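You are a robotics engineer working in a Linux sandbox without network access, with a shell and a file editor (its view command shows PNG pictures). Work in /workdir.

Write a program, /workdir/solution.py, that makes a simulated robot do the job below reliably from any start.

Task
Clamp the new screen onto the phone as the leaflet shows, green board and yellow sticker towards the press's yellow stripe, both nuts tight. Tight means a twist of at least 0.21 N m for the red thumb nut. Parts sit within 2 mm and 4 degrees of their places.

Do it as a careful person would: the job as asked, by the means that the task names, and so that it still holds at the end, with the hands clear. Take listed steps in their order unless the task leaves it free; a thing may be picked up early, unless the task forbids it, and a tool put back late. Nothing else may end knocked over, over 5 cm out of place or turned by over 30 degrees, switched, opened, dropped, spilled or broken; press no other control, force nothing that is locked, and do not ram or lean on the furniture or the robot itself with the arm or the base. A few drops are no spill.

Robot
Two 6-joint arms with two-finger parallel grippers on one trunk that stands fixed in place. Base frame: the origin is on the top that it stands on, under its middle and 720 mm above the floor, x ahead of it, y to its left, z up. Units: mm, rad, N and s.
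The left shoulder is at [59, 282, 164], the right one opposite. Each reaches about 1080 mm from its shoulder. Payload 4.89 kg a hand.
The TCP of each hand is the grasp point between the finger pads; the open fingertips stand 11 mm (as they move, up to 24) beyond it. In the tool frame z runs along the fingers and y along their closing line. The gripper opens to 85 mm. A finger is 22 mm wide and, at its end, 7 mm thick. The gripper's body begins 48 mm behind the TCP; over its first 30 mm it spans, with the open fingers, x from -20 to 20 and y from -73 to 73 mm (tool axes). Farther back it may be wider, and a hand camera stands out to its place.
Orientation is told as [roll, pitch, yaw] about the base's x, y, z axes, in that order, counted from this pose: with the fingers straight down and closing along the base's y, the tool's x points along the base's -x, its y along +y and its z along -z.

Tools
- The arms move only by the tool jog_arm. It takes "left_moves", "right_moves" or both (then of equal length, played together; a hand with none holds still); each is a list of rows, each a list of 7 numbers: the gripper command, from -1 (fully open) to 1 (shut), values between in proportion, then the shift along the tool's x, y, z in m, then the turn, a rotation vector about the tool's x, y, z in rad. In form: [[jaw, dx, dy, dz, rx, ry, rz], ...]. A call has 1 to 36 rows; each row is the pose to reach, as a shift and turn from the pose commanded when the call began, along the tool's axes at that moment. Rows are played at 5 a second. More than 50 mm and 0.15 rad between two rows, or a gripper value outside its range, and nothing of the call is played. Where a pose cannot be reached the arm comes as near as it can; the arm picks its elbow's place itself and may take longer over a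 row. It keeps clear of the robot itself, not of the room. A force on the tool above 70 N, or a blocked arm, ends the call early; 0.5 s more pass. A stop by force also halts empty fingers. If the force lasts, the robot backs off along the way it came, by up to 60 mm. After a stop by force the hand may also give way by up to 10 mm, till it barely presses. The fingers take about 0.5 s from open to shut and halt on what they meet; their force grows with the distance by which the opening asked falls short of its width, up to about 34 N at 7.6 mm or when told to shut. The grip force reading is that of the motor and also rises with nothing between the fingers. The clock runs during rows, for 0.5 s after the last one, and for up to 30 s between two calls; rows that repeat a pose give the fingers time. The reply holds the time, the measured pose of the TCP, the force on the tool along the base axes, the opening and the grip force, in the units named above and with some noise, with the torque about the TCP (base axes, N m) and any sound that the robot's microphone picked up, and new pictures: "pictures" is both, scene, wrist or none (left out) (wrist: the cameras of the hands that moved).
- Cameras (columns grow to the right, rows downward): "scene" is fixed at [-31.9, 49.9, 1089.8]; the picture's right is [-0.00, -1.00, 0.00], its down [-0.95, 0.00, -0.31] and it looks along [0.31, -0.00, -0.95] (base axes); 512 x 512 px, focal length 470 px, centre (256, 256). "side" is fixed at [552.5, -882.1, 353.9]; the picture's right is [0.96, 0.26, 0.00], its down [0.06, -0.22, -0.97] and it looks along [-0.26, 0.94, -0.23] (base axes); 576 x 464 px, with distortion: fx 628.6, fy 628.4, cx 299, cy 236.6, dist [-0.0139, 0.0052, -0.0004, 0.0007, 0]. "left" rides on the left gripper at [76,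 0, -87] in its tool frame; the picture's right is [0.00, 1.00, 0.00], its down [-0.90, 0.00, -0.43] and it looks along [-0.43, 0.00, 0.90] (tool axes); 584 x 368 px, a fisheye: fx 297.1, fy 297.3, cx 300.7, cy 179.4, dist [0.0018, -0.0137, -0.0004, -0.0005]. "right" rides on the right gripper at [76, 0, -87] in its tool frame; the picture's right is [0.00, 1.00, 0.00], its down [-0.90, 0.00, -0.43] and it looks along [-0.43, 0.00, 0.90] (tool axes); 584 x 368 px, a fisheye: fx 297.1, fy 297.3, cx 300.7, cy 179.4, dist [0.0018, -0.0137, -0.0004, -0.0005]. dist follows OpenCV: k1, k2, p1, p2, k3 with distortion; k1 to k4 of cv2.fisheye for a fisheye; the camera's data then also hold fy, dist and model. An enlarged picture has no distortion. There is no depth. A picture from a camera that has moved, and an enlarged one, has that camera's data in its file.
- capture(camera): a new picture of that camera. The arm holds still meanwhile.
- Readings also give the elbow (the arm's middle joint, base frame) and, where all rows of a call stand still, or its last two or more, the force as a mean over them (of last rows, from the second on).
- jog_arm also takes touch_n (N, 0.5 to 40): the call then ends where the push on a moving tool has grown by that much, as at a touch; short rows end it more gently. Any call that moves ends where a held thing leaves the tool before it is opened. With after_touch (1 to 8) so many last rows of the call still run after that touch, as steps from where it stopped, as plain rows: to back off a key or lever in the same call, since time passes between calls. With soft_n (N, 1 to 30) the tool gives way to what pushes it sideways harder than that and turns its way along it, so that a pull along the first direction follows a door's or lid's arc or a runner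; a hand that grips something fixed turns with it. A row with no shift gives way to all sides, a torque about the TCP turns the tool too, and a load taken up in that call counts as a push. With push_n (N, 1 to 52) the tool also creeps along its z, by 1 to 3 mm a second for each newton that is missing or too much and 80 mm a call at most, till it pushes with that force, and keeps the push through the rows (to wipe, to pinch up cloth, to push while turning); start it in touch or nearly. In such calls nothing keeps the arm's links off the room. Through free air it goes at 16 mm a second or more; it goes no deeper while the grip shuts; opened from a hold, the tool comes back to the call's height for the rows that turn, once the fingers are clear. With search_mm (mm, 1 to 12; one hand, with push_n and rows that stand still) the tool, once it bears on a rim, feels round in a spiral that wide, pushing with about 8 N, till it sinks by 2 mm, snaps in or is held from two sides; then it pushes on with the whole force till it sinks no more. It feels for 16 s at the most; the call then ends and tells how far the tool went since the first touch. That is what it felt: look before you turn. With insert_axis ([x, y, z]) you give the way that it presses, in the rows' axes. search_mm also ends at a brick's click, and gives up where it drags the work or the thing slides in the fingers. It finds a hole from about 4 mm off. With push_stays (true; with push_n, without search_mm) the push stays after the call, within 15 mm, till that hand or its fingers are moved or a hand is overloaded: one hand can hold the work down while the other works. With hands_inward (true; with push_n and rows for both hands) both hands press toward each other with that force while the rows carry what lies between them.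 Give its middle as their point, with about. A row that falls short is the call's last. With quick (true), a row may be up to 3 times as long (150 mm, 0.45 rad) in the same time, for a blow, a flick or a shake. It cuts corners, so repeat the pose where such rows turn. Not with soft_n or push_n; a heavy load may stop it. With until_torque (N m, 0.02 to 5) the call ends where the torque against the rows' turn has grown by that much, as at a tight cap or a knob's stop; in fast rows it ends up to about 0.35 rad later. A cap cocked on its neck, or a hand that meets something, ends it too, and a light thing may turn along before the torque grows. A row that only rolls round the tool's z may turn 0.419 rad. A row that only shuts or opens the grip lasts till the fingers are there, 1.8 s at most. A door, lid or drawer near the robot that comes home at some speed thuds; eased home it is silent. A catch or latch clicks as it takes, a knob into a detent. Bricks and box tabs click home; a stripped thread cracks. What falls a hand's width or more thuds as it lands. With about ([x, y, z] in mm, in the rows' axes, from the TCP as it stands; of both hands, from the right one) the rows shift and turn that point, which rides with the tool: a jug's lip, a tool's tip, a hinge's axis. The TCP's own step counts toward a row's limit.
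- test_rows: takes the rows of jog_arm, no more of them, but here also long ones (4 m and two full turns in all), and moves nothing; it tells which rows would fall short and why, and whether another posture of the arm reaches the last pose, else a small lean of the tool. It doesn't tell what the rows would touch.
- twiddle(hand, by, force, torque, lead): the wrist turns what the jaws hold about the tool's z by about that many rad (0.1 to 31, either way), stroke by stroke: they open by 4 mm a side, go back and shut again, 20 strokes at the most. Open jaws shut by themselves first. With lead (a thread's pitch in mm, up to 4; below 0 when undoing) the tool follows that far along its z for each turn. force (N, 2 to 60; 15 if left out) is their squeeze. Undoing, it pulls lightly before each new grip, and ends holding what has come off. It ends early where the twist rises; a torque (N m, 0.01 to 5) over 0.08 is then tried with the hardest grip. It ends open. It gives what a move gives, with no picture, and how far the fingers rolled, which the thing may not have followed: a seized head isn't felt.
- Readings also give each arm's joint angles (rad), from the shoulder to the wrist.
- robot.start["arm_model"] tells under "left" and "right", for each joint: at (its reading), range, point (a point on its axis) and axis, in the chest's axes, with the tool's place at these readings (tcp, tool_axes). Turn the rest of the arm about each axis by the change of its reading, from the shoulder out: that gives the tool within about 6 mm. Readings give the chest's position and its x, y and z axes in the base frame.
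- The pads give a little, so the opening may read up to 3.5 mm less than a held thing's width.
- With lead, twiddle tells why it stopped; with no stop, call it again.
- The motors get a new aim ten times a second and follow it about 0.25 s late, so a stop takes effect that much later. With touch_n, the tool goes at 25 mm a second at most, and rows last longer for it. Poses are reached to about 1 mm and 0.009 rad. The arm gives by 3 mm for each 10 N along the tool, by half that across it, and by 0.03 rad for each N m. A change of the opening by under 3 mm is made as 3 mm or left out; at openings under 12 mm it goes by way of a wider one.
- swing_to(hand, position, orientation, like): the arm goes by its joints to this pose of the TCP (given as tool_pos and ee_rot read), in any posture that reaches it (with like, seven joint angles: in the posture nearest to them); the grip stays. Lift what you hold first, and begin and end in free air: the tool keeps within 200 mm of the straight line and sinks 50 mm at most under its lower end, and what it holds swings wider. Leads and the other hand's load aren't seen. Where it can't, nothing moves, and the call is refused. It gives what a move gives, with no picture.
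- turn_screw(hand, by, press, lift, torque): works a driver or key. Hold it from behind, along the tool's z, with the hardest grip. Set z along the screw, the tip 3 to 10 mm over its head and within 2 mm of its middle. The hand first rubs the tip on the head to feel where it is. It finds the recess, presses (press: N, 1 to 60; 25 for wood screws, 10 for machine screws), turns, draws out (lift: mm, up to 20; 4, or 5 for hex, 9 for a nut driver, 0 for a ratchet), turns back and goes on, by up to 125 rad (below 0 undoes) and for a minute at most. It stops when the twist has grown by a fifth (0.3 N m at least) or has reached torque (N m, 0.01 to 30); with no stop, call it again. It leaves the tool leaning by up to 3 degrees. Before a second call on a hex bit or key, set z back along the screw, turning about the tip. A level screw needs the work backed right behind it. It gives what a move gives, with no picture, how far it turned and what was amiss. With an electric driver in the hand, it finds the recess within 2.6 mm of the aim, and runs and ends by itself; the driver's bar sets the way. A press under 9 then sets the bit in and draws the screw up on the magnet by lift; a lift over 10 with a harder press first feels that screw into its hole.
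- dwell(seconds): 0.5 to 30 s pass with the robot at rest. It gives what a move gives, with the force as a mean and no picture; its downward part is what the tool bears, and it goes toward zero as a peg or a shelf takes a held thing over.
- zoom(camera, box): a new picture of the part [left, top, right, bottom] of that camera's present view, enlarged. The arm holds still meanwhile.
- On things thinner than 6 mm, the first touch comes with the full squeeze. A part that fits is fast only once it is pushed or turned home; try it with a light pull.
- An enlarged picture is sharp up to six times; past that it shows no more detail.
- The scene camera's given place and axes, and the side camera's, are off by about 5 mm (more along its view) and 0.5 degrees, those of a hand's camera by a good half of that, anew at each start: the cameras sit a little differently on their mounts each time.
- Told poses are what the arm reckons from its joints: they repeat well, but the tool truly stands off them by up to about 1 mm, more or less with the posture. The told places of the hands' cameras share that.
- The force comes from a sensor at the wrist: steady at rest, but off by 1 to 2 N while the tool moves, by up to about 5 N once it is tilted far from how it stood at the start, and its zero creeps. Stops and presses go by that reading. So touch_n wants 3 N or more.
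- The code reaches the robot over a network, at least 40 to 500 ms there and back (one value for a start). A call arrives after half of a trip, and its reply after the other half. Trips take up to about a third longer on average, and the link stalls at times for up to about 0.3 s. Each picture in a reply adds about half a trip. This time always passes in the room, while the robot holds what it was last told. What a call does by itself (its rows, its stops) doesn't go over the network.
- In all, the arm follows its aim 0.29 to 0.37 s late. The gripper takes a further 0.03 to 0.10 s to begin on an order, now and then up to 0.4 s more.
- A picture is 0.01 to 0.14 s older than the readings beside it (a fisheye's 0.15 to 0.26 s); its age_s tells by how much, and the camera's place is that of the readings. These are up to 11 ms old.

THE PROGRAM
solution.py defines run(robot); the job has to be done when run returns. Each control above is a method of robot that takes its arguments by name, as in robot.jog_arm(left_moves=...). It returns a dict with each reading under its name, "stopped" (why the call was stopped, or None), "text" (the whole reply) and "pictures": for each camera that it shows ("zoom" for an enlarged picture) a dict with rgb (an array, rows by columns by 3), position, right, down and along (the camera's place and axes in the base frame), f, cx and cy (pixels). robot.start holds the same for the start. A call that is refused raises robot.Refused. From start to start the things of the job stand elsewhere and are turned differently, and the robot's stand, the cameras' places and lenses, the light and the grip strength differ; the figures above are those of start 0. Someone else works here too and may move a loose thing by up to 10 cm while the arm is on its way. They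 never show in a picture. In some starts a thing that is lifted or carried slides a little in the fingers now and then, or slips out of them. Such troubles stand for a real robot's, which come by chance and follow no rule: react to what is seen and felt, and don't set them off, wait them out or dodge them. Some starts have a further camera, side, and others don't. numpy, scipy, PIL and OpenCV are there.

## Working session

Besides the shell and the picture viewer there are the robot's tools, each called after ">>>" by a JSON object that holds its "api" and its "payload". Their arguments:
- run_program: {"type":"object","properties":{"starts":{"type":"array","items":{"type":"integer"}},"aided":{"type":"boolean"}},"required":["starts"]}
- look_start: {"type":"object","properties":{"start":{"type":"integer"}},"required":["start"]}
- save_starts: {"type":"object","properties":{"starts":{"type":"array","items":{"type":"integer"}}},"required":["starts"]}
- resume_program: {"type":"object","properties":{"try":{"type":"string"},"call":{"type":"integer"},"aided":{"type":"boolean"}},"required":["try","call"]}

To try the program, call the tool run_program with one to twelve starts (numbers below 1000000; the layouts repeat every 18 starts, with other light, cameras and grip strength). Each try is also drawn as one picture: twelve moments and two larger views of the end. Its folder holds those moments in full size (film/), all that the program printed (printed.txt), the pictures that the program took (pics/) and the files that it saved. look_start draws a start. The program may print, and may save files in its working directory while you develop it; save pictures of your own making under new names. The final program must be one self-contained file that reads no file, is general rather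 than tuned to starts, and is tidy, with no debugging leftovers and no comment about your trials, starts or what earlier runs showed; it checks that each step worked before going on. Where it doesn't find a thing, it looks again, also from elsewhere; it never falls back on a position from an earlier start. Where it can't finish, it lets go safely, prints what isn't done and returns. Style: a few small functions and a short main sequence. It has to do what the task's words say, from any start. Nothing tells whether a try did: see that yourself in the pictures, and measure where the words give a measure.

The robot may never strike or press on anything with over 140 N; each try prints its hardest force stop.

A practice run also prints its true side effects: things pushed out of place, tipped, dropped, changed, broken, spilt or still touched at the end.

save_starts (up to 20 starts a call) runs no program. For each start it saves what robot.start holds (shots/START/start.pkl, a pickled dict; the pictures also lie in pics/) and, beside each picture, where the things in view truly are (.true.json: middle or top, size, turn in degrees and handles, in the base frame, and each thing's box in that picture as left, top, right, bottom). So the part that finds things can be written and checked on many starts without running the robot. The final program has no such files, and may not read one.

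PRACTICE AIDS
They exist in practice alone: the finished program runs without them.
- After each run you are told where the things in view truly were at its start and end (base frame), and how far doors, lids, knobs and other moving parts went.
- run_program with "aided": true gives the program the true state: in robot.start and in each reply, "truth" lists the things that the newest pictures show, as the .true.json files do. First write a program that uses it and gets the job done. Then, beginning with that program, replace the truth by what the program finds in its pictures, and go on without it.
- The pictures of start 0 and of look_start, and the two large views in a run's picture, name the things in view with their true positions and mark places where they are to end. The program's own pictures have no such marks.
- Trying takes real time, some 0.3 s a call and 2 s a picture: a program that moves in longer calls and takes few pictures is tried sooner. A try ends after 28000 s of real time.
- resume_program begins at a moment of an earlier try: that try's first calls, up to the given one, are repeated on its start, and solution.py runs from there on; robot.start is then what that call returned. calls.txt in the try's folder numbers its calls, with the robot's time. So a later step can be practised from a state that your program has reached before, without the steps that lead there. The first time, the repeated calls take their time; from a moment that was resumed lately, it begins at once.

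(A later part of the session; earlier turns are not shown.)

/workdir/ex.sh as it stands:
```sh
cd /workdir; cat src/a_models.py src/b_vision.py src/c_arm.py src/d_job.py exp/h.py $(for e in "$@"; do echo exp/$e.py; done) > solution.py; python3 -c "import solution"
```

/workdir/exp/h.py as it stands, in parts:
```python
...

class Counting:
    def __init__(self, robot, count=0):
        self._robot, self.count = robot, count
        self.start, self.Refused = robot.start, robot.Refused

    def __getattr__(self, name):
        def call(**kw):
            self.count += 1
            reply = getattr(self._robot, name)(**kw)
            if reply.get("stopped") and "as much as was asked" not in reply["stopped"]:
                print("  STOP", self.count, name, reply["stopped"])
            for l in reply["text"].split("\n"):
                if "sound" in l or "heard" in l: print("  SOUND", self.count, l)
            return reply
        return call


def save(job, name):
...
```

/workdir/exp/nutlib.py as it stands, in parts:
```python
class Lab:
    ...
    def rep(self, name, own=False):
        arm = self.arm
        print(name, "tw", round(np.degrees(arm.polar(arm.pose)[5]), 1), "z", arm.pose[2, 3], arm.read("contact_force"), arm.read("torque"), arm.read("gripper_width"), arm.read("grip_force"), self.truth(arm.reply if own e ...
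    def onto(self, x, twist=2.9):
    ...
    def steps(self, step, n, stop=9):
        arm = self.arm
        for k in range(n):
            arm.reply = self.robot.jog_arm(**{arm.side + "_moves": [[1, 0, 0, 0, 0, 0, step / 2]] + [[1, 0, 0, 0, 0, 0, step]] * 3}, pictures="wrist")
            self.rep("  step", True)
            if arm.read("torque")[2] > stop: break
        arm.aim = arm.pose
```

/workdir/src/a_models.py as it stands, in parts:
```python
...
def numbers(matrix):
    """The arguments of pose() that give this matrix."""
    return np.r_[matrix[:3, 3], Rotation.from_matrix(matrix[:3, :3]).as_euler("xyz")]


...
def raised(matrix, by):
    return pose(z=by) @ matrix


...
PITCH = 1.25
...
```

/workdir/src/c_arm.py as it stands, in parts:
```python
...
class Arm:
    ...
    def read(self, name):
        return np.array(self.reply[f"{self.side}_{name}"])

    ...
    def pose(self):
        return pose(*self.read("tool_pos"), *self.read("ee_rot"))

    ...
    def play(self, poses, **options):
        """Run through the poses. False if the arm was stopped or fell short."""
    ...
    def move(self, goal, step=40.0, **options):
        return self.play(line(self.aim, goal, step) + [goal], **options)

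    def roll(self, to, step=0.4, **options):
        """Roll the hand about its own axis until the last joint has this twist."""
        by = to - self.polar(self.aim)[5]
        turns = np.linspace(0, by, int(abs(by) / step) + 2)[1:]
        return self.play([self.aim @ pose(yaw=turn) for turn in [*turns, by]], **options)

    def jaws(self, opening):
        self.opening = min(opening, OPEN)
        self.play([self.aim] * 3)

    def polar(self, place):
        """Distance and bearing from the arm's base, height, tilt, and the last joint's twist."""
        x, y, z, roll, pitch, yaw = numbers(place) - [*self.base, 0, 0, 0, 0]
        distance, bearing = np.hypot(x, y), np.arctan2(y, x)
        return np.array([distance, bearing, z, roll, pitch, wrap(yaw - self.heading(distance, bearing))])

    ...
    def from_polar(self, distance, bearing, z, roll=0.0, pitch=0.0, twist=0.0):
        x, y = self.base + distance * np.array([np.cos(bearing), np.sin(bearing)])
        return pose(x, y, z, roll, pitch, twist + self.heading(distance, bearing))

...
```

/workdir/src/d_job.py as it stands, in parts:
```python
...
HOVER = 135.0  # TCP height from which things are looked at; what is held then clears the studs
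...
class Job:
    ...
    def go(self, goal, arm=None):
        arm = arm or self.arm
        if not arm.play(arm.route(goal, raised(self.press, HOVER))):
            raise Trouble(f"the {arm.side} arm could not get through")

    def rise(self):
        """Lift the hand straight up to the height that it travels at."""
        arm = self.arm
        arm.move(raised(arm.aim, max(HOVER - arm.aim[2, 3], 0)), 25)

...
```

>>> {"api": "resume_program", "payload": {"try": "016_start0", "call": 361, "aided": true}}

```text
start 0: the program ran to its end; ended at 937 s after 43 calls; force stops 0; side effects: none; picture: runs/018_start0/film.png
truly, at the start (base frame, mm): red press pad middle [136.0, 119.0, 3.0], turned 15.0 degrees; white phone body middle [415.0, 293.0, 4.0], turned -160.0 degrees; new phone screen middle [474.0, 66.0, 10.0], turned -89.0 degrees; blue press pad middle [303.0, -157.0, 3.0], turned -74.0 degrees; gold pressure bar middle [382.0, 63.0, 5.0], turned -84.0 degrees; white collar middle [388.0, -180.0, 5.0], turned 31.0 degrees; white collar middle [173.0, -42.0, 5.0], turned 117.0 degrees; red thumb nut middle [521.0, -155.0, 8.0], turned 83.0 degrees; red thumb nut middle [386.0, -127.0, 8.0], turned -69.0 degrees; small white monitor middle [505.0, -385.0, 43.0], turned -90.0 degrees; screen press leaflet middle [627.0, 135.0, 133.0], turned -91.0 degrees; monitor rest middle [505.0, -385.0, 9.0], turned -90.0 degrees; short orange spacer middle [430.0, -357.0, 10.0], turned -90.0 degrees; black thumb nut middle [423.0, -280.0, 8.0], turned -90.0 degrees; long black spacer middle [430.0, -425.0, 28.0], turned -90.0 degrees; black thumb nut middle [365.0, -280.0, 8.0], turned -90.0 degrees
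truly, at the end (base frame, mm): red press pad middle [271.0, 60.0, 19.0], turned 89.0 degrees; white phone body middle [271.0, 59.0, 26.0], turned -91.0 degrees; new phone screen middle [271.0, 59.0, 30.0], turned -91.0 degrees; blue press pad middle [271.0, 60.0, 35.0], turned -91.0 degrees; gold pressure bar middle [271.0, 60.0, 43.0], turned -90.0 degrees; white collar middle [270.0, -26.0, 52.0], turned -106.0 degrees; white collar middle [271.0, 145.0, 52.0], turned 117.0 degrees; red thumb nut middle [272.0, 145.0, 64.0], turned 151.0 degrees; red thumb nut middle [270.0, -26.0, 64.0], turned -136.0 degrees; screen press middle [271.0, 60.0, 37.0], turned -91.0 degrees; screen rest middle [474.0, 66.0, 4.0], turned -89.0 degrees; gold board clamp middle [250.0, -280.0, 4.0], turned -90.0 degrees; gold board clamp middle [305.0, -280.0, 4.0], turned -90.0 degrees; black thumb nut middle [365.0, -280.0, 8.0], turned -90.0 degrees; black thumb nut middle [423.0, -280.0, 8.0], turned -90.0 degrees; short orange spacer middle [430.0, -357.0, 10.0], turned -90.0 degrees
nut [85.91 -0.38 57.72 | 0.00 0.00 -89.31] 0.72
before tw 0.2 z 85.1 [0.2 0.1 0.1] [-0.03  0.03 -0.03] 42.4 0.2 [-133.0, -91.0, -102.0] 836.4
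  STOP 369 twiddle the twist at the wrist rose to the torque asked for
twiddle 6 0.3 tw -69.6 z 84.6 [0.3 0.5 0.2] [-0.09  0.04 -0.04] 41.6 0.0 [-133.0, -91.0, 149.0] 853.1
     ['fingers rolled: 1.972', 'strokes: 3', 'stopped: the twist at the wrist rose to the torque asked for']
nut [-86.23 -0.38 57.29 | 0.00 0.00 -89.31] 0.67
before tw 0.2 z 84.6 [0.6 0.2 0.5] [-0.04  0.09 -0.04] 41.6 0.1 [-133.0, -91.0, 149.0] 861.9
  STOP 378 twiddle the twist at the wrist rose to the torque asked for
twiddle 6 0.3 tw -20.8 z 84.6 [ 0.4  0.7 -0.1] [-0.12  0.07 -0.03] 44.8 0.2 [-135.0, -91.0, 149.0] 874.0
     ['fingers rolled: 0.314', 'strokes: 2', 'stopped: the twist at the wrist rose to the torque asked for']
nut [85.61 -0.04 57.70 | 0.00 0.00 -89.31] 0.7
before tw 0.1 z 84.9 [0.7 0.5 0. ] [-0.08  0.1  -0.04] 42.1 0.1 [-135.0, -91.0, 149.0] 882.7
  STOP 387 twiddle the twist at the wrist rose to the torque asked for
twiddle 6 0.3 tw -19.0 z 84.9 [1.  0.3 0. ] [-0.06  0.14 -0.04] 44.8 0.0 [-135.0, -91.0, 151.0] 896.5
     ['fingers rolled: 0.227', 'strokes: 2', 'stopped: the twist at the wrist rose to the torque asked for']
nut [-86.12 -0.40 57.27 | 0.00 0.00 -89.31] 0.61
before tw -0.2 z 84.8 [0.7 0.7 0.2] [-0.13  0.1  -0.03] 42.1 0.1 [-135.0, -91.0, 151.0] 905.0
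  STOP 396 twiddle the twist at the wrist rose to the torque asked for
twiddle 6 0.3 tw -22.6 z 84.8 [0.4 0.3 0.4] [-0.06  0.06 -0.03] 44.8 0.1 [-136.0, -91.0, 151.0] 918.2
     ['fingers rolled: 0.349', 'strokes: 2', 'stopped: the twist at the wrist rose to the torque asked for']
rest tw -22.6 z 134.8 [ 0.6  0.5 -0.4] [-0.08  0.09 -0.05] 42.1 0.1 [-136.0, -91.0, 151.0] 919.8
rest tw -22.6 z 134.8 [ 0.6  0.5 -0.4] [-0.08  0.09 -0.05] 42.1 0.1 [-136.0, -91.0, 151.0] 919.8
rest tw -22.6 z 134.8 [ 0.6  0.5 -0.4] [-0.08  0.09 -0.05] 42.1 0.1 [-136.0, -91.0, 151.0] 919.8
```

```bash
cd /workdir && tail -1 runs/018_start0/calls.txt; cat > exp/e7.py <<'EOF'

def run(robot):
    lab = Lab(robot, "/workdir/runs/016_start0/state_near.pkl")
    arm = lab.arm
    arm.reply = robot.start; arm.aim = arm.pose
    def grip():
        lab.rep("open"); arm.opening = 0; arm.play([arm.aim] * 4); lab.rep("gripped")
    def let():
        arm.opening = 42; arm.play([arm.aim] * 4); lab.rep("opened")
    lab.job.go(pose(*lab.places[86][:2, 3], HOVER))
    lab.places[86] = lab.places[86] @ pose(0, 11, 0) @ pose(0, -11, 0)
    arm.move(pose(*lab.places[86][:2, 3], 85), 15)
    lab.onto(86, 0); grip()
    print("back"); lab.steps(-0.02, 12)
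    print("forth"); lab.steps(0.02, 22, 0.45)
    let()
    lab.onto(-86, 0); grip()
    print("back"); lab.steps(-0.02, 12)
    print("forth"); lab.steps(0.02, 22, 0.45)
    let()
EOF
bash ex.sh nutlib e7
```

```text
404 936.8 s capture
```

>>> {"api": "resume_program", "payload": {"try": "018_start0", "call": 404, "aided": true}}

```text
start 0: the program ran to its end; ended at 1045 s after 72 calls; force stops 0; side effects: none; picture: runs/019_start0/film.png
truly, at the start (base frame, mm): red press pad middle [136.0, 119.0, 3.0], turned 15.0 degrees; white phone body middle [415.0, 293.0, 4.0], turned -160.0 degrees; new phone screen middle [474.0, 66.0, 10.0], turned -89.0 degrees; blue press pad middle [303.0, -157.0, 3.0], turned -74.0 degrees; gold pressure bar middle [382.0, 63.0, 5.0], turned -84.0 degrees; white collar middle [388.0, -180.0, 5.0], turned 31.0 degrees; white collar middle [173.0, -42.0, 5.0], turned 117.0 degrees; red thumb nut middle [521.0, -155.0, 8.0], turned 83.0 degrees; red thumb nut middle [386.0, -127.0, 8.0], turned -69.0 degrees; small white monitor middle [505.0, -385.0, 43.0], turned -90.0 degrees; screen press leaflet middle [627.0, 135.0, 133.0], turned -91.0 degrees; monitor rest middle [505.0, -385.0, 9.0], turned -90.0 degrees; short orange spacer middle [430.0, -357.0, 10.0], turned -90.0 degrees; black thumb nut middle [423.0, -280.0, 8.0], turned -90.0 degrees; long black spacer middle [430.0, -425.0, 28.0], turned -90.0 degrees; black thumb nut middle [365.0, -280.0, 8.0], turned -90.0 degrees
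truly, at the end (base frame, mm): red press pad middle [271.0, 60.0, 19.0], turned 89.0 degrees; white phone body middle [271.0, 59.0, 26.0], turned -91.0 degrees; new phone screen middle [271.0, 59.0, 30.0], turned -91.0 degrees; blue press pad middle [271.0, 60.0, 35.0], turned -91.0 degrees; gold pressure bar middle [271.0, 60.0, 43.0], turned -90.0 degrees; white collar middle [270.0, -26.0, 52.0], turned -106.0 degrees; white collar middle [271.0, 145.0, 52.0], turned 117.0 degrees; red thumb nut middle [272.0, 145.0, 64.0], turned 150.0 degrees; red thumb nut middle [270.0, -27.0, 64.0], turned -136.0 degrees; screen press middle [271.0, 59.0, 37.0], turned -91.0 degrees; screen rest middle [474.0, 66.0, 4.0], turned -89.0 degrees; gold board clamp middle [250.0, -280.0, 4.0], turned -90.0 degrees; gold board clamp middle [305.0, -280.0, 4.0], turned -90.0 degrees; black thumb nut middle [365.0, -280.0, 8.0], turned -90.0 degrees; black thumb nut middle [423.0, -280.0, 8.0], turned -90.0 degrees; short orange spacer middle [430.0, -357.0, 10.0], turned -90.0 degrees
2 33.5 [-136.0, -91.0, 151.0] 995.2
  step tw -7.7 z 85.0 [0.  1.7 0.1] [-0.12  0.02  0.09] 29.2 33.6 [-136.0, -91.0, 150.0] 996.8
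  step tw -8.8 z 85.0 [0.6 0.9 0.5] [-0.17  0.    0.11] 29.2 33.6 [-136.0, -91.0, 150.0] 998.4
  step tw -10.3 z 85.1 [ 1.2 -0.2  1.3] [-0.03  0.36 -0.11] 29.2 33.9 [-136.0, -91.0, 150.0] 1000.9
  step tw -11.3 z 85.0 [1.3 0.3 0.3] [ 0.    0.34 -0.06] 28.9 33.9 [-136.0, -91.0, 150.0] 1002.5
opened tw -11.3 z 85.0 [0.8 0.4 0.4] [-0.1   0.11 -0.05] 42.1 0.1 [-136.0, -91.0, 150.0] 1004.3
nut [-86.23 -0.13 57.15 | 0.00 0.00 -89.31] 0.61
open tw -0.2 z 84.8 [0.4 0.8 0.6] [-0.14  0.07 -0.02] 42.1 0.1 [-136.0, -91.0, 150.0] 1012.7
gripped tw -0.2 z 84.9 [ 0.4 -1.4  1.6] [ 0.    0.12 -0.14] 30.0 33.4 [-136.0, -91.0, 150.0] 1014.6
back
  step tw 0.5 z 84.8 [0.9 0.4 0.1] [ 0.13  0.31 -0.23] 30.0 33.8 [-136.0, -91.0, 150.0] 1016.3
  step tw 1.9 z 84.7 [0.3 0.4 1.1] [-0.26 -0.07 -0.26] 30.0 34.2 [-136.0, -91.0, 150.0] 1017.9
  step tw 2.9 z 84.6 [ 0.5 -0.2  0.7] [ 0.06  0.22 -0.32] 30.0 33.4 [-136.0, -91.0, 150.0] 1019.4
  step tw 4.1 z 84.5 [0.2 0.7 0.6] [-0.35 -0.09 -0.2 ] 30.0 34.0 [-135.0, -91.0, 150.0] 1021.0
  step tw 5.3 z 84.4 [0.3 1.1 0.5] [-0.34 -0.11 -0.07] 30.0 33.8 [-135.0, -91.0, 150.0] 1022.6
  step tw 6.4 z 84.4 [0.4 1.1 0.5] [-0.37 -0.1  -0.08] 29.7 33.2 [-135.0, -91.0, 150.0] 1024.2
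  step tw 7.7 z 84.2 [ 0.8 -0.3  1. ] [ 0.1   0.29 -0.2 ] 29.7 32.8 [-135.0, -91.0, 150.0] 1025.8
  step tw 8.8 z 84.1 [ 0.3 -0.6  1.7] [ 0.01  0.17 -0.26] 29.7 33.0 [-135.0, -91.0, 150.0] 1027.4
  step tw 10.0 z 84.1 [0.9 0.2 0.2] [ 0.06  0.32 -0.12] 29.7 32.1 [-135.0, -91.0, 150.0] 1029.0
  step tw 11.2 z 84.0 [0.4 1.3 0.2] [-0.04  0.2  -0.05] 29.7 32.4 [-135.0, -91.0, 150.0] 1030.5
  step tw 12.3 z 84.0 [-2.5  1.1  0.8] [-0.28 -0.06  0.  ] 29.2 31.5 [-134.0, -91.0, 150.0] 1032.1
  step tw 13.6 z 84.0 [ 0.3 -0.3  2.3] [-0.08  0.12 -0.19] 29.2 31.8 [-134.0, -91.0, 150.0] 1033.7
forth
  step tw 13.2 z 83.9 [ 0.9 -1.3  1. ] [0.06 0.22 0.17] 29.2 32.3 [-135.0, -91.0, 150.0] 1035.3
  step tw 11.7 z 84.0 [0.6 1.2 0.4] [-0.25 -0.08  0.38] 29.2 31.9 [-135.0, -91.0, 150.0] 1037.8
  step tw 10.7 z 84.1 [0.8 0.3 0.5] [0.17 0.26 0.28] 29.7 32.0 [-135.0, -91.0, 150.0] 1039.4
  step tw 9.7 z 84.2 [0.6 0.7 0.3] [-0.26 -0.05  0.37] 29.7 32.4 [-135.0, -91.0, 150.0] 1041.0
  step tw 8.6 z 84.3 [0.5 1.5 0.1] [-0.14  0.03  0.46] 29.7 32.5 [-136.0, -91.0, 150.0] 1042.6
opened tw 8.0 z 84.3 [0.8 0.4 0.2] [-0.07  0.12 -0.05] 42.4 0.0 [-136.0, -91.0, 150.0] 1045.3
```

```bash
cd /workdir && head -42 runs/019_start0/printed.txt
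```

```text
nut [85.82 0.03 57.45 | 0.00 0.00 -89.31] 0.69
open tw 0.1 z 84.5 [0.8 0.7 0.3] [-0.12  0.12 -0.03] 42.1 0.1 [-136.0, -91.0, 151.0] 944.7
gripped tw 0.0 z 84.7 [ 2.5 -0.1  0.1] [-0.12  0.21 -0.04] 30.0 34.0 [-136.0, -91.0, 151.0] 946.5
back
  step tw 0.9 z 84.7 [ 0.4  1.5 -0.2] [-0.22 -0.18 -0.05] 30.0 34.0 [-136.0, -91.0, 152.0] 948.2
  step tw 2.0 z 84.6 [ 1.6 -0.7  1. ] [-0.14  0.13 -0.17] 30.0 33.8 [-136.0, -91.0, 153.0] 949.8
  step tw 3.2 z 84.6 [-0.5  1.7  0.3] [-0.02  0.2  -0.14] 30.0 33.3 [-136.0, -91.0, 154.0] 951.4
  step tw 4.4 z 84.5 [-0.2  1.1  0.9] [-0.26 -0.15 -0.04] 30.0 33.8 [-136.0, -91.0, 155.0] 952.9
  step tw 5.6 z 84.4 [ 1.8 -0.3  0.3] [-0.16  0.07 -0.14] 30.0 33.8 [-136.0, -91.0, 156.0] 954.5
  step tw 6.6 z 84.4 [ 1.6  0.3 -0.2] [ 0.    0.41 -0.17] 30.0 34.0 [-136.0, -91.0, 157.0] 956.1
  step tw 7.8 z 84.3 [0.5 1.1 0. ] [-0.22 -0.26 -0.07] 30.0 33.9 [-136.0, -91.0, 158.0] 957.7
  step tw 9.0 z 84.3 [ 0.1  0.7 -0.3] [ 0.03  0.31 -0.17] 30.0 33.4 [-136.0, -91.0, 159.0] 959.3
  step tw 10.2 z 84.2 [-0.6  0.7  0.7] [-0.16 -0.22 -0.03] 30.0 33.6 [-136.0, -91.0, 160.0] 960.9
  step tw 11.2 z 84.2 [ 1.8  0.  -0.2] [-0.03  0.35 -0.15] 30.0 33.7 [-136.0, -91.0, 161.0] 962.5
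  step tw 12.4 z 84.2 [ 0.2  1.6 -0.1] [-0.23 -0.17 -0.04] 30.0 34.3 [-136.0, -91.0, 163.0] 964.0
  step tw 13.7 z 84.2 [1.7 0.2 0.3] [-0.01  0.38 -0.16] 30.0 33.6 [-136.0, -91.0, 164.0] 965.6
forth
  step tw 12.9 z 84.2 [ 1.9 -0.4  0. ] [0.  0.3 0. ] 30.0 33.6 [-136.0, -91.0, 163.0] 967.2
  step tw 11.7 z 84.2 [ 2.4 -0.5 -0.3] [-0.1   0.23  0.01] 30.0 33.6 [-136.0, -91.0, 162.0] 968.8
  step tw 10.6 z 84.2 [ 2.4 -0.7 -0.1] [-0.04  0.36 -0.07] 30.0 33.7 [-136.0, -91.0, 161.0] 970.5
  step tw 9.5 z 84.2 [ 1.8  0.  -0.2] [-0.21 -0.04  0.02] 30.0 33.3 [-136.0, -91.0, 161.0] 972.1
  step tw 8.4 z 84.2 [-0.6  0.3  0.7] [-0.08  0.04  0.08] 29.7 33.9 [-136.0, -91.0, 160.0] 973.7
  step tw 7.2 z 84.2 [ 2.1 -0.2 -0.3] [-0.15  0.17  0.  ] 29.7 33.8 [-136.0, -91.0, 159.0] 975.3
  step tw 5.9 z 84.2 [ 2.8 -0.2  0.1] [-0.11  0.22 -0.04] 29.7 33.9 [-136.0, -91.0, 158.0] 977.8
  step tw 4.9 z 84.3 [0.3 1.3 0. ] [-0.16 -0.13  0.09] 29.7 33.3 [-136.0, -91.0, 157.0] 979.4
  step tw 3.7 z 84.4 [0.  0.9 0.2] [ 0.07  0.22 -0.03] 29.7 33.7 [-136.0, -91.0, 156.0] 981.0
  step tw 2.6 z 84.5 [ 1.4 -0.1  0. ] [ 0.05  0.32 -0.04] 29.7 33.4 [-136.0, -91.0, 155.0] 982.5
  step tw 1.4 z 84.5 [ 1.4 -0.7  0.2] [-0.16 -0.01  0.07] 29.7 33.6 [-136.0, -91.0, 155.0] 984.1
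  step tw 0.3 z 84.6 [1.8 0.1 0.1] [-0.04  0.28  0.02] 29.7 33.8 [-136.0, -91.0, 154.0] 985.7
  step tw -1.0 z 84.6 [ 1.5 -0.1  0.2] [-0.23  0.01  0.09] 29.7 33.8 [-136.0, -91.0, 153.0] 987.3
  step tw -2.0 z 84.7 [-0.4  1.2  0. ] [-0.19 -0.14  0.1 ] 29.7 33.9 [-136.0, -91.0, 152.0] 988.9
  step tw -3.1 z 84.8 [-0.1  0.2  0. ] [-0.22 -0.17  0.08] 29.7 34.2 [-136.0, -91.0, 152.0] 990.5
  step tw -4.4 z 84.8 [-0.1  1.9  0. ] [-0.11  0.04  0.15] 29.7 34.1 [-136.0, -91.0, 151.0] 992.1
  step tw -5.4 z 84.9 [ 0.8  0.  -0.2] [-0.21 -0.14  0.05] 29.7 33.8 [-136.0, -91.0, 151.0] 993.6
  step tw -6.5 z 84.9 [0.3 1.4 0.2] [-0.23 -0.08  0.07] 29.2 33.5 [-136.0, -91.0, 151.0] 995.2
  step tw -7.7 z 85.0 [0.  1.7 0.1] [-0.12  0.02  0.09] 29.2 33.6 [-136.0, -91.0, 150.0] 996.8
  step tw -8.8 z 85.0 [0.6 0.9 0.5] [-0.17  0.    0.11] 29.2 33.6 [-136.0, -91.0, 150.0] 998.4
  step tw -10.3 z 85.1 [ 1.2 -0.2  1.3] [-0.03  0.36 -0.11] 29.2 33.9 [-136.0, -91.0, 150.0] 1000.9
  step tw -11.3 z 85.0 [1.3 0.3 0.3] [ 0.    0.34 -0.06] 28.9 33.9 [-136.0, -91.0, 150.0] 1002.5
opened tw -11.3 z 85.0 [0.8 0.4 0.4] [-0.1   0.11 -0.05] 42.1 0.1 [-136.0, -91.0, 150.0] 1004.3
nut [-86.23 -0.13 57.15 | 0.00 0.00 -89.31] 0.61
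open tw -0.2 z 84.8 [0.4 0.8 0.6] [-0.14  0.07 -0.02] 42.1 0.1 [-136.0, -91.0, 150.0] 1012.7
```

```bash
cd /workdir && python3 - <<'EOF'
p='/workdir/exp/h.py'; s=open(p).read()
s=s.replace('''            for l in reply["text"].split("\\n"):
                if "sound" in l or "heard" in l: print("  SOUND", self.count, l)
''','''            for key in reply:
                if key not in KNOWN and not key.startswith(("left_", "right_", "chest", "left joints", "right joints")):
                    print("  KEY", self.count, name, key, str(reply[key])[:200])
''').replace("class Counting:",'KNOWN = {"stopped", "text", "time", "pictures", "truth", "fingers rolled", "strokes"}\n\n\nclass Counting:')
open(p,'w').write(s)
EOF
cat > exp/e8.py <<'EOF'

def run(robot):
    lab = Lab(robot, "/workdir/runs/015_start0/state_9.pkl")
    arm, job = lab.arm, lab.job
    lab.places = {86: job.press @ pose(86, 0, 60.5), -86: job.press @ pose(-86, 0, 62.1)}
    def down(x, to):
        while True:
            lab.onto(x, 2.9)
            by = min(5.8, (lab.places[x][2, 3] - to) / PITCH * 2 * np.pi)
            arm.jaws(0); arm.roll(2.9 - by); lab.rep("rolled"); arm.jaws(42)
            lab.places[x] = raised(lab.places[x], -by / 2 / np.pi * PITCH)
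            if by < 5.7: break
    down(86, 58.3); down(-86, 58.3)
    job.rise(); save(job, "even")
    for x in (86, -86):
        lab.onto(x, 2.9); arm.jaws(0); lab.rep("gripped")
        lab.steps(0.25, 22, 0.25)
        t = arm.polar(arm.pose)[5]
        arm.jaws(42); lab.onto(x, t); arm.jaws(0)
        arm.roll(2.9); lab.rep("undone"); arm.jaws(42)
EOF
bash ex.sh nutlib e8
```

```text
(no output)
```

>>> {"api": "resume_program", "payload": {"try": "015_start0", "call": 298, "aided": true}}

```text
start 0: the program crashed; ended at 863 s after 96 calls; force stops 0; side effects: none; picture: runs/020_start0/film.png
truly, at the start (base frame, mm): red press pad middle [136.0, 119.0, 3.0], turned 15.0 degrees; white phone body middle [415.0, 293.0, 4.0], turned -160.0 degrees; new phone screen middle [474.0, 66.0, 10.0], turned -89.0 degrees; blue press pad middle [303.0, -157.0, 3.0], turned -74.0 degrees; gold pressure bar middle [382.0, 63.0, 5.0], turned -84.0 degrees; white collar middle [388.0, -180.0, 5.0], turned 31.0 degrees; white collar middle [173.0, -42.0, 5.0], turned 117.0 degrees; red thumb nut middle [521.0, -155.0, 8.0], turned 83.0 degrees; red thumb nut middle [386.0, -127.0, 8.0], turned -69.0 degrees; small white monitor middle [505.0, -385.0, 43.0], turned -90.0 degrees; screen press leaflet middle [627.0, 135.0, 133.0], turned -91.0 degrees; monitor rest middle [505.0, -385.0, 9.0], turned -90.0 degrees; short orange spacer middle [430.0, -357.0, 10.0], turned -90.0 degrees; black thumb nut middle [423.0, -280.0, 8.0], turned -90.0 degrees; long black spacer middle [430.0, -425.0, 28.0], turned -90.0 degrees; black thumb nut middle [365.0, -280.0, 8.0], turned -90.0 degrees
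truly, at the end (base frame, mm): red press pad middle [271.0, 60.0, 19.0], turned 89.0 degrees; white phone body middle [271.0, 59.0, 26.0], turned -91.0 degrees; new phone screen middle [271.0, 59.0, 30.0], turned -91.0 degrees; blue press pad middle [271.0, 60.0, 35.0], turned -91.0 degrees; gold pressure bar middle [271.0, 60.0, 43.0], turned -90.0 degrees; white collar middle [270.0, -26.0, 52.0], turned -105.0 degrees; white collar middle [272.0, 145.0, 53.0], turned 114.0 degrees; red thumb nut middle [272.0, 146.0, 66.0], turned 121.0 degrees; red thumb nut middle [270.0, -26.0, 65.0], turned 75.0 degrees; screen press middle [271.0, 60.0, 37.0], turned -90.0 degrees; screen rest middle [474.0, 66.0, 4.0], turned -89.0 degrees; gold board clamp middle [250.0, -280.0, 4.0], turned -90.0 degrees; gold board clamp middle [305.0, -280.0, 4.0], turned -90.0 degrees; black thumb nut middle [365.0, -280.0, 8.0], turned -90.0 degrees; black thumb nut middle [423.0, -280.0, 8.0], turned -90.0 degrees; screen press leaflet middle [627.0, 135.0, 133.0], turned -91.0 degrees
0. ] [-0.12  0.41  0.  ] 29.2 33.6 [75.0, -91.0, 6.0] 823.5
  step tw 37.5 z 85.0 [1.3 0.7 0.2] [-0.09  0.39 -0.02] 29.2 34.2 [75.0, -91.0, -8.0] 825.1
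  step tw 23.0 z 85.0 [0.8 0.5 0.3] [-0.11  0.23 -0.01] 29.2 34.2 [75.0, -91.0, -23.0] 826.7
  step tw 8.8 z 84.9 [ 0.1  0.7 -0.1] [-0.06  0.04 -0.01] 29.2 34.1 [75.0, -91.0, -37.0] 829.2
  step tw -5.6 z 84.9 [-0.1  0.6 -0.3] [-0.05  0.   -0.02] 29.2 33.9 [75.0, -91.0, -51.0] 831.7
  step tw -19.8 z 84.8 [ 0.6  0.9 -3.6] [-0.05  0.05 -0.01] 29.2 33.1 [75.0, -91.0, -65.0] 833.3
  step tw -34.3 z 84.8 [ 0.8  1.  -3.4] [-0.09  0.09 -0.01] 29.2 33.7 [75.0, -91.0, -80.0] 834.9
  step tw -48.6 z 84.7 [ 0.7  0.9 -3.7] [-0.06  0.06 -0.01] 29.2 33.6 [75.0, -91.0, -94.0] 836.4
  step tw -62.8 z 84.7 [ 0.5  0.7 -3.5] [-0.05  0.06 -0.02] 29.2 33.6 [75.0, -91.0, -108.0] 838.0
  step tw -77.1 z 84.6 [ 0.8  0.7 -3.4] [-0.04  0.09 -0.01] 29.2 34.0 [75.0, -91.0, -123.0] 839.6
  step tw -91.6 z 84.6 [ 0.5  1.  -3.5] [-0.07  0.02 -0.01] 29.2 33.2 [75.0, -91.0, -137.0] 841.2
  step tw -105.7 z 84.6 [ 0.9  0.7 -3.8] [-0.03  0.07 -0.02] 29.2 33.6 [75.0, -91.0, -151.0] 842.8
  step tw -120.2 z 84.6 [ 0.9  0.8 -3.7] [-0.09  0.06 -0.01] 29.2 34.5 [75.0, -91.0, -166.0] 844.4
  step tw -134.4 z 84.5 [ 0.9  0.7 -3.6] [-0.06  0.07  0.  ] 29.2 33.7 [75.0, -91.0, 180.0] 846.0
  step tw -148.8 z 84.5 [ 0.8  0.8 -3.6] [-0.07  0.07  0.  ] 29.2 34.2 [75.0, -91.0, 165.0] 847.5
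  KEY 387 zoom 4.86 times; it has an f, cx and cy of its own 
nut [85.77 0.55 57.03 | 0.00 0.00 -89.49] 0.83
  KEY 391 capture taken 
undone tw 166.4 z 85.4 [ 0.3 -0.3  2.9] [-0.03  0.1  -0.07] 29.2 33.3 [75.0, -90.0, 121.0] 857.9
  KEY 394 jog_arm right hand out of reach, approached as far as the arm can row 7 (row 7: joint 6 at its end (1 is at the shoulder); short by 25.0 mm and 0.0 rad)
Traceback (most recent call last):
  File "solution.py", line 992, in run
    lab.onto(x, 2.9); arm.jaws(0); lab.rep("gripped")
    ~~~~~~~~^^^^^^^^
  File "solution.py", line 956, in onto
    job.go(pose(*place[:2, 3], HOVER, yaw=numbers(arm.aim)[5]))
    ~~~~~~^^^^^^^^^^^^^^^^^^^^^^^^^^^^^^^^^^^^^^^^^^^^^^^^^^^^^
  File "solution.py", line 484, in go
    raise Trouble(f"the {arm.side} arm could not get through")
<run_path>.Trouble: the right arm could not get through
```

```bash
cd /workdir && cut -c1-150 runs/020_start0/printed.txt
```

```text
  KEY 303 zoom 4.85 times; it has an f, cx and cy of its own 
nut [85.84 0.04 60.89 | 0.00 0.00 -89.49] 0.85
  KEY 307 capture taken 
rolled tw -166.1 z 87.4 [ 0.5  1.2 -2.3] [-0.1  -0.01 -0.01] 28.1 34.1 [-87.0, -90.0, -176.0] 711.7
  KEY 310 zoom 4.92 times; it has an f, cx and cy of its own 
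nut [86.26 0.09 59.79 | 0.00 0.00 -89.49] 0.85
  KEY 314 capture taken 
rolled tw -166.0 z 86.3 [0.2 1.3 0.2] [-0.1  -0.04 -0.01] 29.7 33.3 [-87.0, -90.0, -148.0] 726.0
  KEY 317 zoom 4.88 times; it has an f, cx and cy of its own 
nut [85.98 0.12 58.61 | 0.00 0.00 -89.49] 0.83
  KEY 321 capture taken 
rolled tw 75.9 z 85.9 [-0.4 -4.   1. ] [-0.07  0.    0.  ] 29.7 33.4 [-87.0, -90.0, 122.0] 737.3
  KEY 327 zoom 4.86 times; it has an f, cx and cy of its own 
nut [-85.68 -0.12 62.30 | 0.00 0.00 -89.49] 0.94
  KEY 331 capture taken 
rolled tw -166.1 z 88.2 [ 1.2  0.8 -0.1] [-0.11  0.08 -0.02] 28.1 34.1 [-56.0, -90.0, 121.0] 754.5
  KEY 334 zoom 4.87 times; it has an f, cx and cy of its own 
nut [-86.00 -0.53 61.37 | 0.00 0.00 -89.49] 0.81
  KEY 338 capture taken 
rolled tw -166.0 z 88.4 [0.4 0.4 0.3] [-0.04  0.   -0.01] 30.0 33.8 [-28.0, -90.0, 121.0] 768.7
  KEY 341 zoom 4.87 times; it has an f, cx and cy of its own 
nut [-85.89 -0.47 60.18 | 0.00 0.00 -89.49] 0.91
  KEY 345 capture taken 
rolled tw -165.8 z 86.3 [ 0.5  0.9 -0.1] [-0.09 -0.07 -0.02] 29.2 33.8 [0.0, -90.0, 121.0] 783.0
  KEY 348 zoom 4.87 times; it has an f, cx and cy of its own 
nut [-86.09 -0.36 59.29 | 0.00 0.00 -89.49] 0.88
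  KEY 352 capture taken 
rolled tw -118.9 z 86.2 [-2.3  1.5 -0.1] [-0.07  0.01  0.  ] 28.9 33.4 [75.0, -91.0, 121.0] 795.9
saved even at call 354
  KEY 359 zoom 4.87 times; it has an f, cx and cy of its own 
nut [85.56 0.12 58.28 | 0.00 0.00 -89.49] 0.83
  KEY 362 capture taken 
gripped tw 166.2 z 85.5 [ 1.3 -0.6  0.6] [-0.1   0.04 -0.03] 29.2 33.6 [75.0, -91.0, 121.0] 810.8
  step tw 152.0 z 85.4 [0.7 0.2 0.4] [-0.07  0.05 -0.02] 29.2 34.2 [75.0, -91.0, 107.0] 812.4
  step tw 137.8 z 85.4 [0.5 0.5 0.5] [-0.12  0.04  0.  ] 29.2 34.3 [75.0, -91.0, 92.0] 814.0
  step tw 123.3 z 85.3 [0.4 0.1 0.3] [-0.04  0.05  0.  ] 29.2 34.3 [75.0, -91.0, 78.0] 815.6
  step tw 109.0 z 85.3 [0.2 0.5 0.2] [-0.11  0.04 -0.01] 29.2 33.5 [75.0, -91.0, 64.0] 817.2
  step tw 94.7 z 85.2 [0.2 0.  0.1] [-0.04  0.04  0.  ] 29.2 34.2 [75.0, -91.0, 49.0] 818.8
  step tw 80.5 z 85.2 [ 0.4  0.3 -0.1] [-0.09  0.07 -0.01] 29.2 33.6 [75.0, -91.0, 35.0] 820.3
  step tw 66.2 z 85.1 [0.  0.1 0. ] [-0.06  0.04 -0.01] 29.2 33.9 [75.0, -91.0, 21.0] 821.9
  step tw 51.7 z 85.1 [1.2 0.6 0. ] [-0.12  0.41  0.  ] 29.2 33.6 [75.0, -91.0, 6.0] 823.5
  step tw 37.5 z 85.0 [1.3 0.7 0.2] [-0.09  0.39 -0.02] 29.2 34.2 [75.0, -91.0, -8.0] 825.1
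  step tw 23.0 z 85.0 [0.8 0.5 0.3] [-0.11  0.23 -0.01] 29.2 34.2 [75.0, -91.0, -23.0] 826.7
  step tw 8.8 z 84.9 [ 0.1  0.7 -0.1] [-0.06  0.04 -0.01] 29.2 34.1 [75.0, -91.0, -37.0] 829.2
  step tw -5.6 z 84.9 [-0.1  0.6 -0.3] [-0.05  0.   -0.02] 29.2 33.9 [75.0, -91.0, -51.0] 831.7
  step tw -19.8 z 84.8 [ 0.6  0.9 -3.6] [-0.05  0.05 -0.01] 29.2 33.1 [75.0, -91.0, -65.0] 833.3
  step tw -34.3 z 84.8 [ 0.8  1.  -3.4] [-0.09  0.09 -0.01] 29.2 33.7 [75.0, -91.0, -80.0] 834.9
  step tw -48.6 z 84.7 [ 0.7  0.9 -3.7] [-0.06  0.06 -0.01] 29.2 33.6 [75.0, -91.0, -94.0] 836.4
  step tw -62.8 z 84.7 [ 0.5  0.7 -3.5] [-0.05  0.06 -0.02] 29.2 33.6 [75.0, -91.0, -108.0] 838.0
  step tw -77.1 z 84.6 [ 0.8  0.7 -3.4] [-0.04  0.09 -0.01] 29.2 34.0 [75.0, -91.0, -123.0] 839.6
  step tw -91.6 z 84.6 [ 0.5  1.  -3.5] [-0.07  0.02 -0.01] 29.2 33.2 [75.0, -91.0, -137.0] 841.2
  step tw -105.7 z 84.6 [ 0.9  0.7 -3.8] [-0.03  0.07 -0.02] 29.2 33.6 [75.0, -91.0, -151.0] 842.8
  step tw -120.2 z 84.6 [ 0.9  0.8 -3.7] [-0.09  0.06 -0.01] 29.2 34.5 [75.0, -91.0, -166.0] 844.4
  step tw -134.4 z 84.5 [ 0.9  0.7 -3.6] [-0.06  0.07  0.  ] 29.2 33.7 [75.0, -91.0, 180.0] 846.0
  step tw -148.8 z 84.5 [ 0.8  0.8 -3.6] [-0.07  0.07  0.  ] 29.2 34.2 [75.0, -91.0, 165.0] 847.5
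  KEY 387 zoom 4.86 times; it has an f, cx and cy of its own 
nut [85.77 0.55 57.03 | 0.00 0.00 -89.49] 0.83
  KEY 391 capture taken 
undone tw 166.4 z 85.4 [ 0.3 -0.3  2.9] [-0.03  0.1  -0.07] 29.2 33.3 [75.0, -90.0, 121.0] 857.9
  KEY 394 jog_arm right hand out of reach, approached as far as the arm can row 7 (row 7: joint 6 at its end (1 is at the shoulder); short by 25.0 mm 
Traceback (most recent call last):
  File "solution.py", line 992, in run
    lab.onto(x, 2.9); arm.jaws(0); lab.rep("gripped")
    ~~~~~~~~^^^^^^^^
  File "solution.py", line 956, in onto
    job.go(pose(*place[:2, 3], HOVER, yaw=numbers(arm.aim)[5]))
    ~~~~~~^^^^^^^^^^^^^^^^^^^^^^^^^^^^^^^^^^^^^^^^^^^^^^^^^^^^^
  File "solution.py", line 484, in go
    raise Trouble(f"the {arm.side} arm could not get through")
<run_path>.Trouble: the right arm could not get through
```

```bash
cd /workdir && sed -i 's/"fingers rolled", "strokes"}/"fingers rolled", "strokes", "zoom", "capture", "taken", "enlarged"}/' exp/h.py && grep -n "KEY" exp/h.py && python3 - <<'EOF'
p='/workdir/exp/h.py'; s=open(p).read()
s=s.replace('if key not in KNOWN and not','if name not in ("zoom", "capture", "test_rows") and key not in KNOWN and not').replace('"left joints", "right joints")):','"left joints", "right joints")):')
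open(p,'w').write(s)
p='/workdir/exp/nutlib.py'; s=open(p).read()
s=s.replace("job.go(pose(*place[:2, 3], HOVER, yaw=numbers(arm.aim)[5]))","job.go(arm.from_polar(*arm.polar(place)[:2], HOVER, twist=np.clip(arm.polar(arm.aim)[5], -2.8, 2.8)))")
open(p,'w').write(s)
EOF
cat > exp/e8.py <<'EOF'

def run(robot):
    lab = Lab(robot, "/workdir/runs/020_start0/state_even.pkl")
    arm, job = lab.arm, lab.job
    lab.places = {86: job.press @ pose(86, 0, 58.3), -86: job.press @ pose(-86, 0, 58.3)}
    for x in (86, -86):
        lab.onto(x, 2.9); arm.jaws(0); arm.roll(-1.6); lab.rep("rolled"); arm.jaws(42)
        lab.places[x] = raised(lab.places[x], -0.9)
        lab.onto(x, 2.9); arm.jaws(0); lab.rep("gripped")
        lab.steps(0.2, 24, 0.25)
        t = arm.polar(arm.pose)[5]
        arm.jaws(42); lab.onto(x, -2.9); arm.jaws(0)
        arm.roll(2.9); lab.rep("undone"); arm.jaws(42)
EOF
bash ex.sh nutlib e8
```

```text
23:                    print("  KEY", self.count, name, key, str(reply[key])[:200])
```

>>> {"api": "resume_program", "payload": {"try": "020_start0", "call": 354, "aided": true}}

```text
start 0: the program ran to its end; ended at 914 s after 73 calls; force stops 0; side effects: none; picture: runs/021_start0/film.png
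truly, at the start (base frame, mm): red press pad middle [136.0, 119.0, 3.0], turned 15.0 degrees; white phone body middle [415.0, 293.0, 4.0], turned -160.0 degrees; new phone screen middle [474.0, 66.0, 10.0], turned -89.0 degrees; blue press pad middle [303.0, -157.0, 3.0], turned -74.0 degrees; gold pressure bar middle [382.0, 63.0, 5.0], turned -84.0 degrees; white collar middle [388.0, -180.0, 5.0], turned 31.0 degrees; white collar middle [173.0, -42.0, 5.0], turned 117.0 degrees; red thumb nut middle [521.0, -155.0, 8.0], turned 83.0 degrees; red thumb nut middle [386.0, -127.0, 8.0], turned -69.0 degrees; small white monitor middle [505.0, -385.0, 43.0], turned -90.0 degrees; screen press leaflet middle [627.0, 135.0, 133.0], turned -91.0 degrees; monitor rest middle [505.0, -385.0, 9.0], turned -90.0 degrees; short orange spacer middle [430.0, -357.0, 10.0], turned -90.0 degrees; black thumb nut middle [423.0, -280.0, 8.0], turned -90.0 degrees; long black spacer middle [430.0, -425.0, 28.0], turned -90.0 degrees; black thumb nut middle [365.0, -280.0, 8.0], turned -90.0 degrees
truly, at the end (base frame, mm): red press pad middle [268.0, 58.0, 19.0], turned 85.0 degrees; white phone body middle [268.0, 57.0, 26.0], turned -94.0 degrees; new phone screen middle [267.0, 58.0, 30.0], turned -94.0 degrees; blue press pad middle [267.0, 57.0, 36.0], turned -94.0 degrees; gold pressure bar middle [269.0, 57.0, 43.0], turned -94.0 degrees; white collar middle [260.0, -28.0, 54.0], turned -132.0 degrees; white collar middle [275.0, 144.0, 52.0], turned 109.0 degrees; red thumb nut middle [275.0, 143.0, 64.0], turned -30.0 degrees; red thumb nut middle [261.0, -28.0, 66.0], turned -84.0 degrees; screen press middle [268.0, 58.0, 37.0], turned -94.0 degrees; screen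 rest middle [474.0, 66.0, 4.0], turned -89.0 degrees; gold board clamp middle [250.0, -280.0, 4.0], turned -90.0 degrees; gold board clamp middle [305.0, -280.0, 4.0], turned -90.0 degrees; black thumb nut middle [365.0, -280.0, 8.0], turned -90.0 degrees; black thumb nut middle [423.0, -280.0, 8.0], turned -90.0 degrees; short orange spacer middle [430.0, -357.0, 10.0], turned -90.0 degrees
 833.2
  step tw 74.5 z 84.2 [0.5 0.2 0.2] [-0.05  0.11 -0.01] 30.0 33.7 [75.0, -91.0, 131.0] 834.8
  step tw 63.0 z 84.1 [0.1 0.8 0.1] [-0.05  0.18 -0.03] 30.0 33.8 [75.0, -91.0, 120.0] 836.4
  step tw 51.8 z 84.1 [-1.  -0.6  0.4] [-0.12  0.21 -0.06] 30.0 33.6 [75.0, -90.0, 109.0] 838.0
  step tw 40.1 z 84.2 [-1.8 -2.   3.2] [-0.12  0.22 -0.11] 30.0 34.0 [74.0, -90.0, 97.0] 839.6
  step tw 28.7 z 84.0 [-3.6 -4.9 15. ] [-0.24  0.21 -0.1 ] 30.0 33.9 [67.0, -90.0, 85.0] 841.2
  step tw 17.4 z 83.7 [-1.3 -0.1  0. ] [-0.28  0.04 -0.11] 30.0 33.8 [52.0, -90.0, 73.0] 842.7
  step tw 5.6 z 83.4 [-2.1  0.1  3.6] [ 0.01  0.15 -0.19] 30.0 34.3 [52.0, -90.0, 59.0] 844.3
  step tw -5.8 z 83.0 [ 0.   3.7 -0.9] [ 0.12  0.01 -0.05] 29.7 33.9 [51.0, -90.0, 41.0] 845.9
  step tw -17.0 z 82.0 [ 0.9  2.4 -5.1] [0.21 0.13 0.06] 28.1 33.3 [51.0, -90.0, 18.0] 847.5
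  step tw -28.8 z 82.4 [-0.8  2.8 -5.1] [ 0.11 -0.18 -0.13] 27.5 33.7 [48.0, -90.0, 5.0] 849.3
  step tw -40.3 z 82.3 [-1.1  4.7 -2.8] [-0.09 -0.14 -0.12] 27.5 34.0 [46.0, -90.0, -7.0] 850.9
  step tw -51.6 z 82.2 [ 2.2  5.5 -7. ] [ 0.23 -0.06  0.07] 27.5 33.6 [43.0, -91.0, -18.0] 852.4
  step tw -62.6 z 82.1 [3.3 5.7 0.4] [-0.44  0.32  0.19] 28.1 34.1 [40.0, -91.0, -26.0] 854.0
  step tw -74.3 z 82.3 [ 3.4  7.3 -2.2] [-0.29  0.36  0.06] 29.7 33.5 [36.0, -92.0, -28.0] 855.6
  step tw -86.2 z 82.4 [-0.6  5.3  0.2] [-0.02  0.11 -0.1 ] 30.0 34.1 [34.0, -93.0, -28.0] 857.2
  step tw -97.8 z 81.9 [ 0.8  7.  -0.7] [-0.04  0.33 -0.3 ] 29.2 34.0 [32.0, -93.0, -28.0] 858.8
  step tw -108.5 z 82.1 [ 2.1  6.1 -3.8] [-0.13  0.08  0.13] 27.5 33.9 [31.0, -94.0, -29.0] 860.4
nut [83.66 -3.72 57.46 | 0.00 0.00 -89.49] 0.76
undone tw 165.2 z 85.7 [-1.   2.5  2.2] [-0.19  0.01 -0.69] 28.1 34.1 [30.0, -94.0, -28.0] 870.8
nut [-87.42 6.87 58.63 | 0.00 0.00 -89.49] 0.73
rolled tw -91.1 z 85.3 [-2.5 -4.  -0.3] [-0.05  0.17  0.39] 28.9 32.5 [28.0, -94.0, -28.0] 886.0
nut [-87.75 7.80 58.39 | 0.00 0.00 -89.49] 0.74
gripped tw 165.7 z 85.5 [ 0.2  0.7 -0.2] [-0.21 -0.03  0.04] 30.0 34.3 [28.0, -94.0, -28.0] 894.3
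  step tw 154.5 z 85.5 [ 1.1 -2.3 -0.1] [-0.24 -0.02  0.14] 29.7 33.6 [28.0, -94.0, -28.0] 896.0
  step tw 143.1 z 85.6 [ 2.7 -4.9  0.5] [ 0.13  0.18 -0.06] 28.1 33.9 [28.0, -94.0, -29.0] 897.5
  step tw 132.2 z 85.4 [ 2.6 -2.9 -0.2] [-0.21  0.11  0.54] 28.9 34.8 [27.0, -94.0, -29.0] 899.1
nut [-87.44 8.82 58.21 | 0.00 0.00 -89.49] 0.85
undone tw 165.7 z 85.9 [-1.2 -2.2  0.6] [-0.26 -0.17 -0.19] 28.1 33.7 [-84.0, -94.0, -30.0] 911.7
```

```bash
cd /workdir && cut -c1-120 runs/021_start0/printed.txt | head -40
```

```text
nut [85.85 0.07 58.21 | 0.00 0.00 -89.49] 0.85
rolled tw -91.7 z 84.6 [-0.7 -0.4  0.3] [-0.04  0.08  0.01] 29.2 34.0 [75.0, -91.0, -137.0] 814.2
nut [85.80 0.31 57.43 | 0.00 0.00 -89.49] 0.72
gripped tw 166.2 z 84.5 [0.2 0.7 0.5] [-0.07  0.06 -0.03] 30.0 33.7 [75.0, -91.0, -137.0] 822.1
  step tw 154.9 z 84.5 [0.5 0.4 0.3] [-0.08  0.05 -0.02] 30.0 34.1 [75.0, -91.0, -148.0] 823.7
  step tw 143.5 z 84.4 [0.3 0.2 0.2] [-0.08  0.03 -0.01] 30.0 34.0 [75.0, -91.0, -160.0] 825.3
  step tw 132.0 z 84.4 [0.1 0.6 0. ] [-0.08  0.    0.  ] 30.0 34.0 [75.0, -91.0, -171.0] 826.9
  step tw 120.6 z 84.3 [0.4 0.6 0.1] [-0.12  0.08 -0.03] 30.0 33.8 [75.0, -91.0, 177.0] 828.5
  step tw 109.1 z 84.3 [0.4 0.4 0.2] [-0.12  0.07  0.  ] 30.0 33.6 [75.0, -91.0, 166.0] 830.1
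  step tw 97.8 z 84.3 [1.1 0.3 0. ] [-0.08  0.13  0.01] 30.0 34.0 [75.0, -91.0, 155.0] 831.6
  step tw 86.0 z 84.2 [-0.3 -0.9  1.8] [-0.12  0.12 -0.03] 30.0 33.3 [75.0, -91.0, 143.0] 833.2
  step tw 74.5 z 84.2 [0.5 0.2 0.2] [-0.05  0.11 -0.01] 30.0 33.7 [75.0, -91.0, 131.0] 834.8
  step tw 63.0 z 84.1 [0.1 0.8 0.1] [-0.05  0.18 -0.03] 30.0 33.8 [75.0, -91.0, 120.0] 836.4
  step tw 51.8 z 84.1 [-1.  -0.6  0.4] [-0.12  0.21 -0.06] 30.0 33.6 [75.0, -90.0, 109.0] 838.0
  step tw 40.1 z 84.2 [-1.8 -2.   3.2] [-0.12  0.22 -0.11] 30.0 34.0 [74.0, -90.0, 97.0] 839.6
  step tw 28.7 z 84.0 [-3.6 -4.9 15. ] [-0.24  0.21 -0.1 ] 30.0 33.9 [67.0, -90.0, 85.0] 841.2
  step tw 17.4 z 83.7 [-1.3 -0.1  0. ] [-0.28  0.04 -0.11] 30.0 33.8 [52.0, -90.0, 73.0] 842.7
  step tw 5.6 z 83.4 [-2.1  0.1  3.6] [ 0.01  0.15 -0.19] 30.0 34.3 [52.0, -90.0, 59.0] 844.3
  step tw -5.8 z 83.0 [ 0.   3.7 -0.9] [ 0.12  0.01 -0.05] 29.7 33.9 [51.0, -90.0, 41.0] 845.9
  step tw -17.0 z 82.0 [ 0.9  2.4 -5.1] [0.21 0.13 0.06] 28.1 33.3 [51.0, -90.0, 18.0] 847.5
  step tw -28.8 z 82.4 [-0.8  2.8 -5.1] [ 0.11 -0.18 -0.13] 27.5 33.7 [48.0, -90.0, 5.0] 849.3
  step tw -40.3 z 82.3 [-1.1  4.7 -2.8] [-0.09 -0.14 -0.12] 27.5 34.0 [46.0, -90.0, -7.0] 850.9
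  step tw -51.6 z 82.2 [ 2.2  5.5 -7. ] [ 0.23 -0.06  0.07] 27.5 33.6 [43.0, -91.0, -18.0] 852.4
  step tw -62.6 z 82.1 [3.3 5.7 0.4] [-0.44  0.32  0.19] 28.1 34.1 [40.0, -91.0, -26.0] 854.0
  step tw -74.3 z 82.3 [ 3.4  7.3 -2.2] [-0.29  0.36  0.06] 29.7 33.5 [36.0, -92.0, -28.0] 855.6
  step tw -86.2 z 82.4 [-0.6  5.3  0.2] [-0.02  0.11 -0.1 ] 30.0 34.1 [34.0, -93.0, -28.0] 857.2
  step tw -97.8 z 81.9 [ 0.8  7.  -0.7] [-0.04  0.33 -0.3 ] 29.2 34.0 [32.0, -93.0, -28.0] 858.8
  step tw -108.5 z 82.1 [ 2.1  6.1 -3.8] [-0.13  0.08  0.13] 27.5 33.9 [31.0, -94.0, -29.0] 860.4
nut [83.66 -3.72 57.46 | 0.00 0.00 -89.49] 0.76
undone tw 165.2 z 85.7 [-1.   2.5  2.2] [-0.19  0.01 -0.69] 28.1 34.1 [30.0, -94.0, -28.0] 870.8
nut [-87.42 6.87 58.63 | 0.00 0.00 -89.49] 0.73
rolled tw -91.1 z 85.3 [-2.5 -4.  -0.3] [-0.05  0.17  0.39] 28.9 32.5 [28.0, -94.0, -28.0] 886.0
nut [-87.75 7.80 58.39 | 0.00 0.00 -89.49] 0.74
gripped tw 165.7 z 85.5 [ 0.2  0.7 -0.2] [-0.21 -0.03  0.04] 30.0 34.3 [28.0, -94.0, -28.0] 894.3
  step tw 154.5 z 85.5 [ 1.1 -2.3 -0.1] [-0.24 -0.02  0.14] 29.7 33.6 [28.0, -94.0, -28.0] 896.0
  step tw 143.1 z 85.6 [ 2.7 -4.9  0.5] [ 0.13  0.18 -0.06] 28.1 33.9 [28.0, -94.0, -29.0] 897.5
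  step tw 132.2 z 85.4 [ 2.6 -2.9 -0.2] [-0.21  0.11  0.54] 28.9 34.8 [27.0, -94.0, -29.0] 899.1
nut [-87.44 8.82 58.21 | 0.00 0.00 -89.49] 0.85
undone tw 165.7 z 85.9 [-1.2 -2.2  0.6] [-0.26 -0.17 -0.19] 28.1 33.7 [-84.0, -94.0, -30.0] 911.7
```

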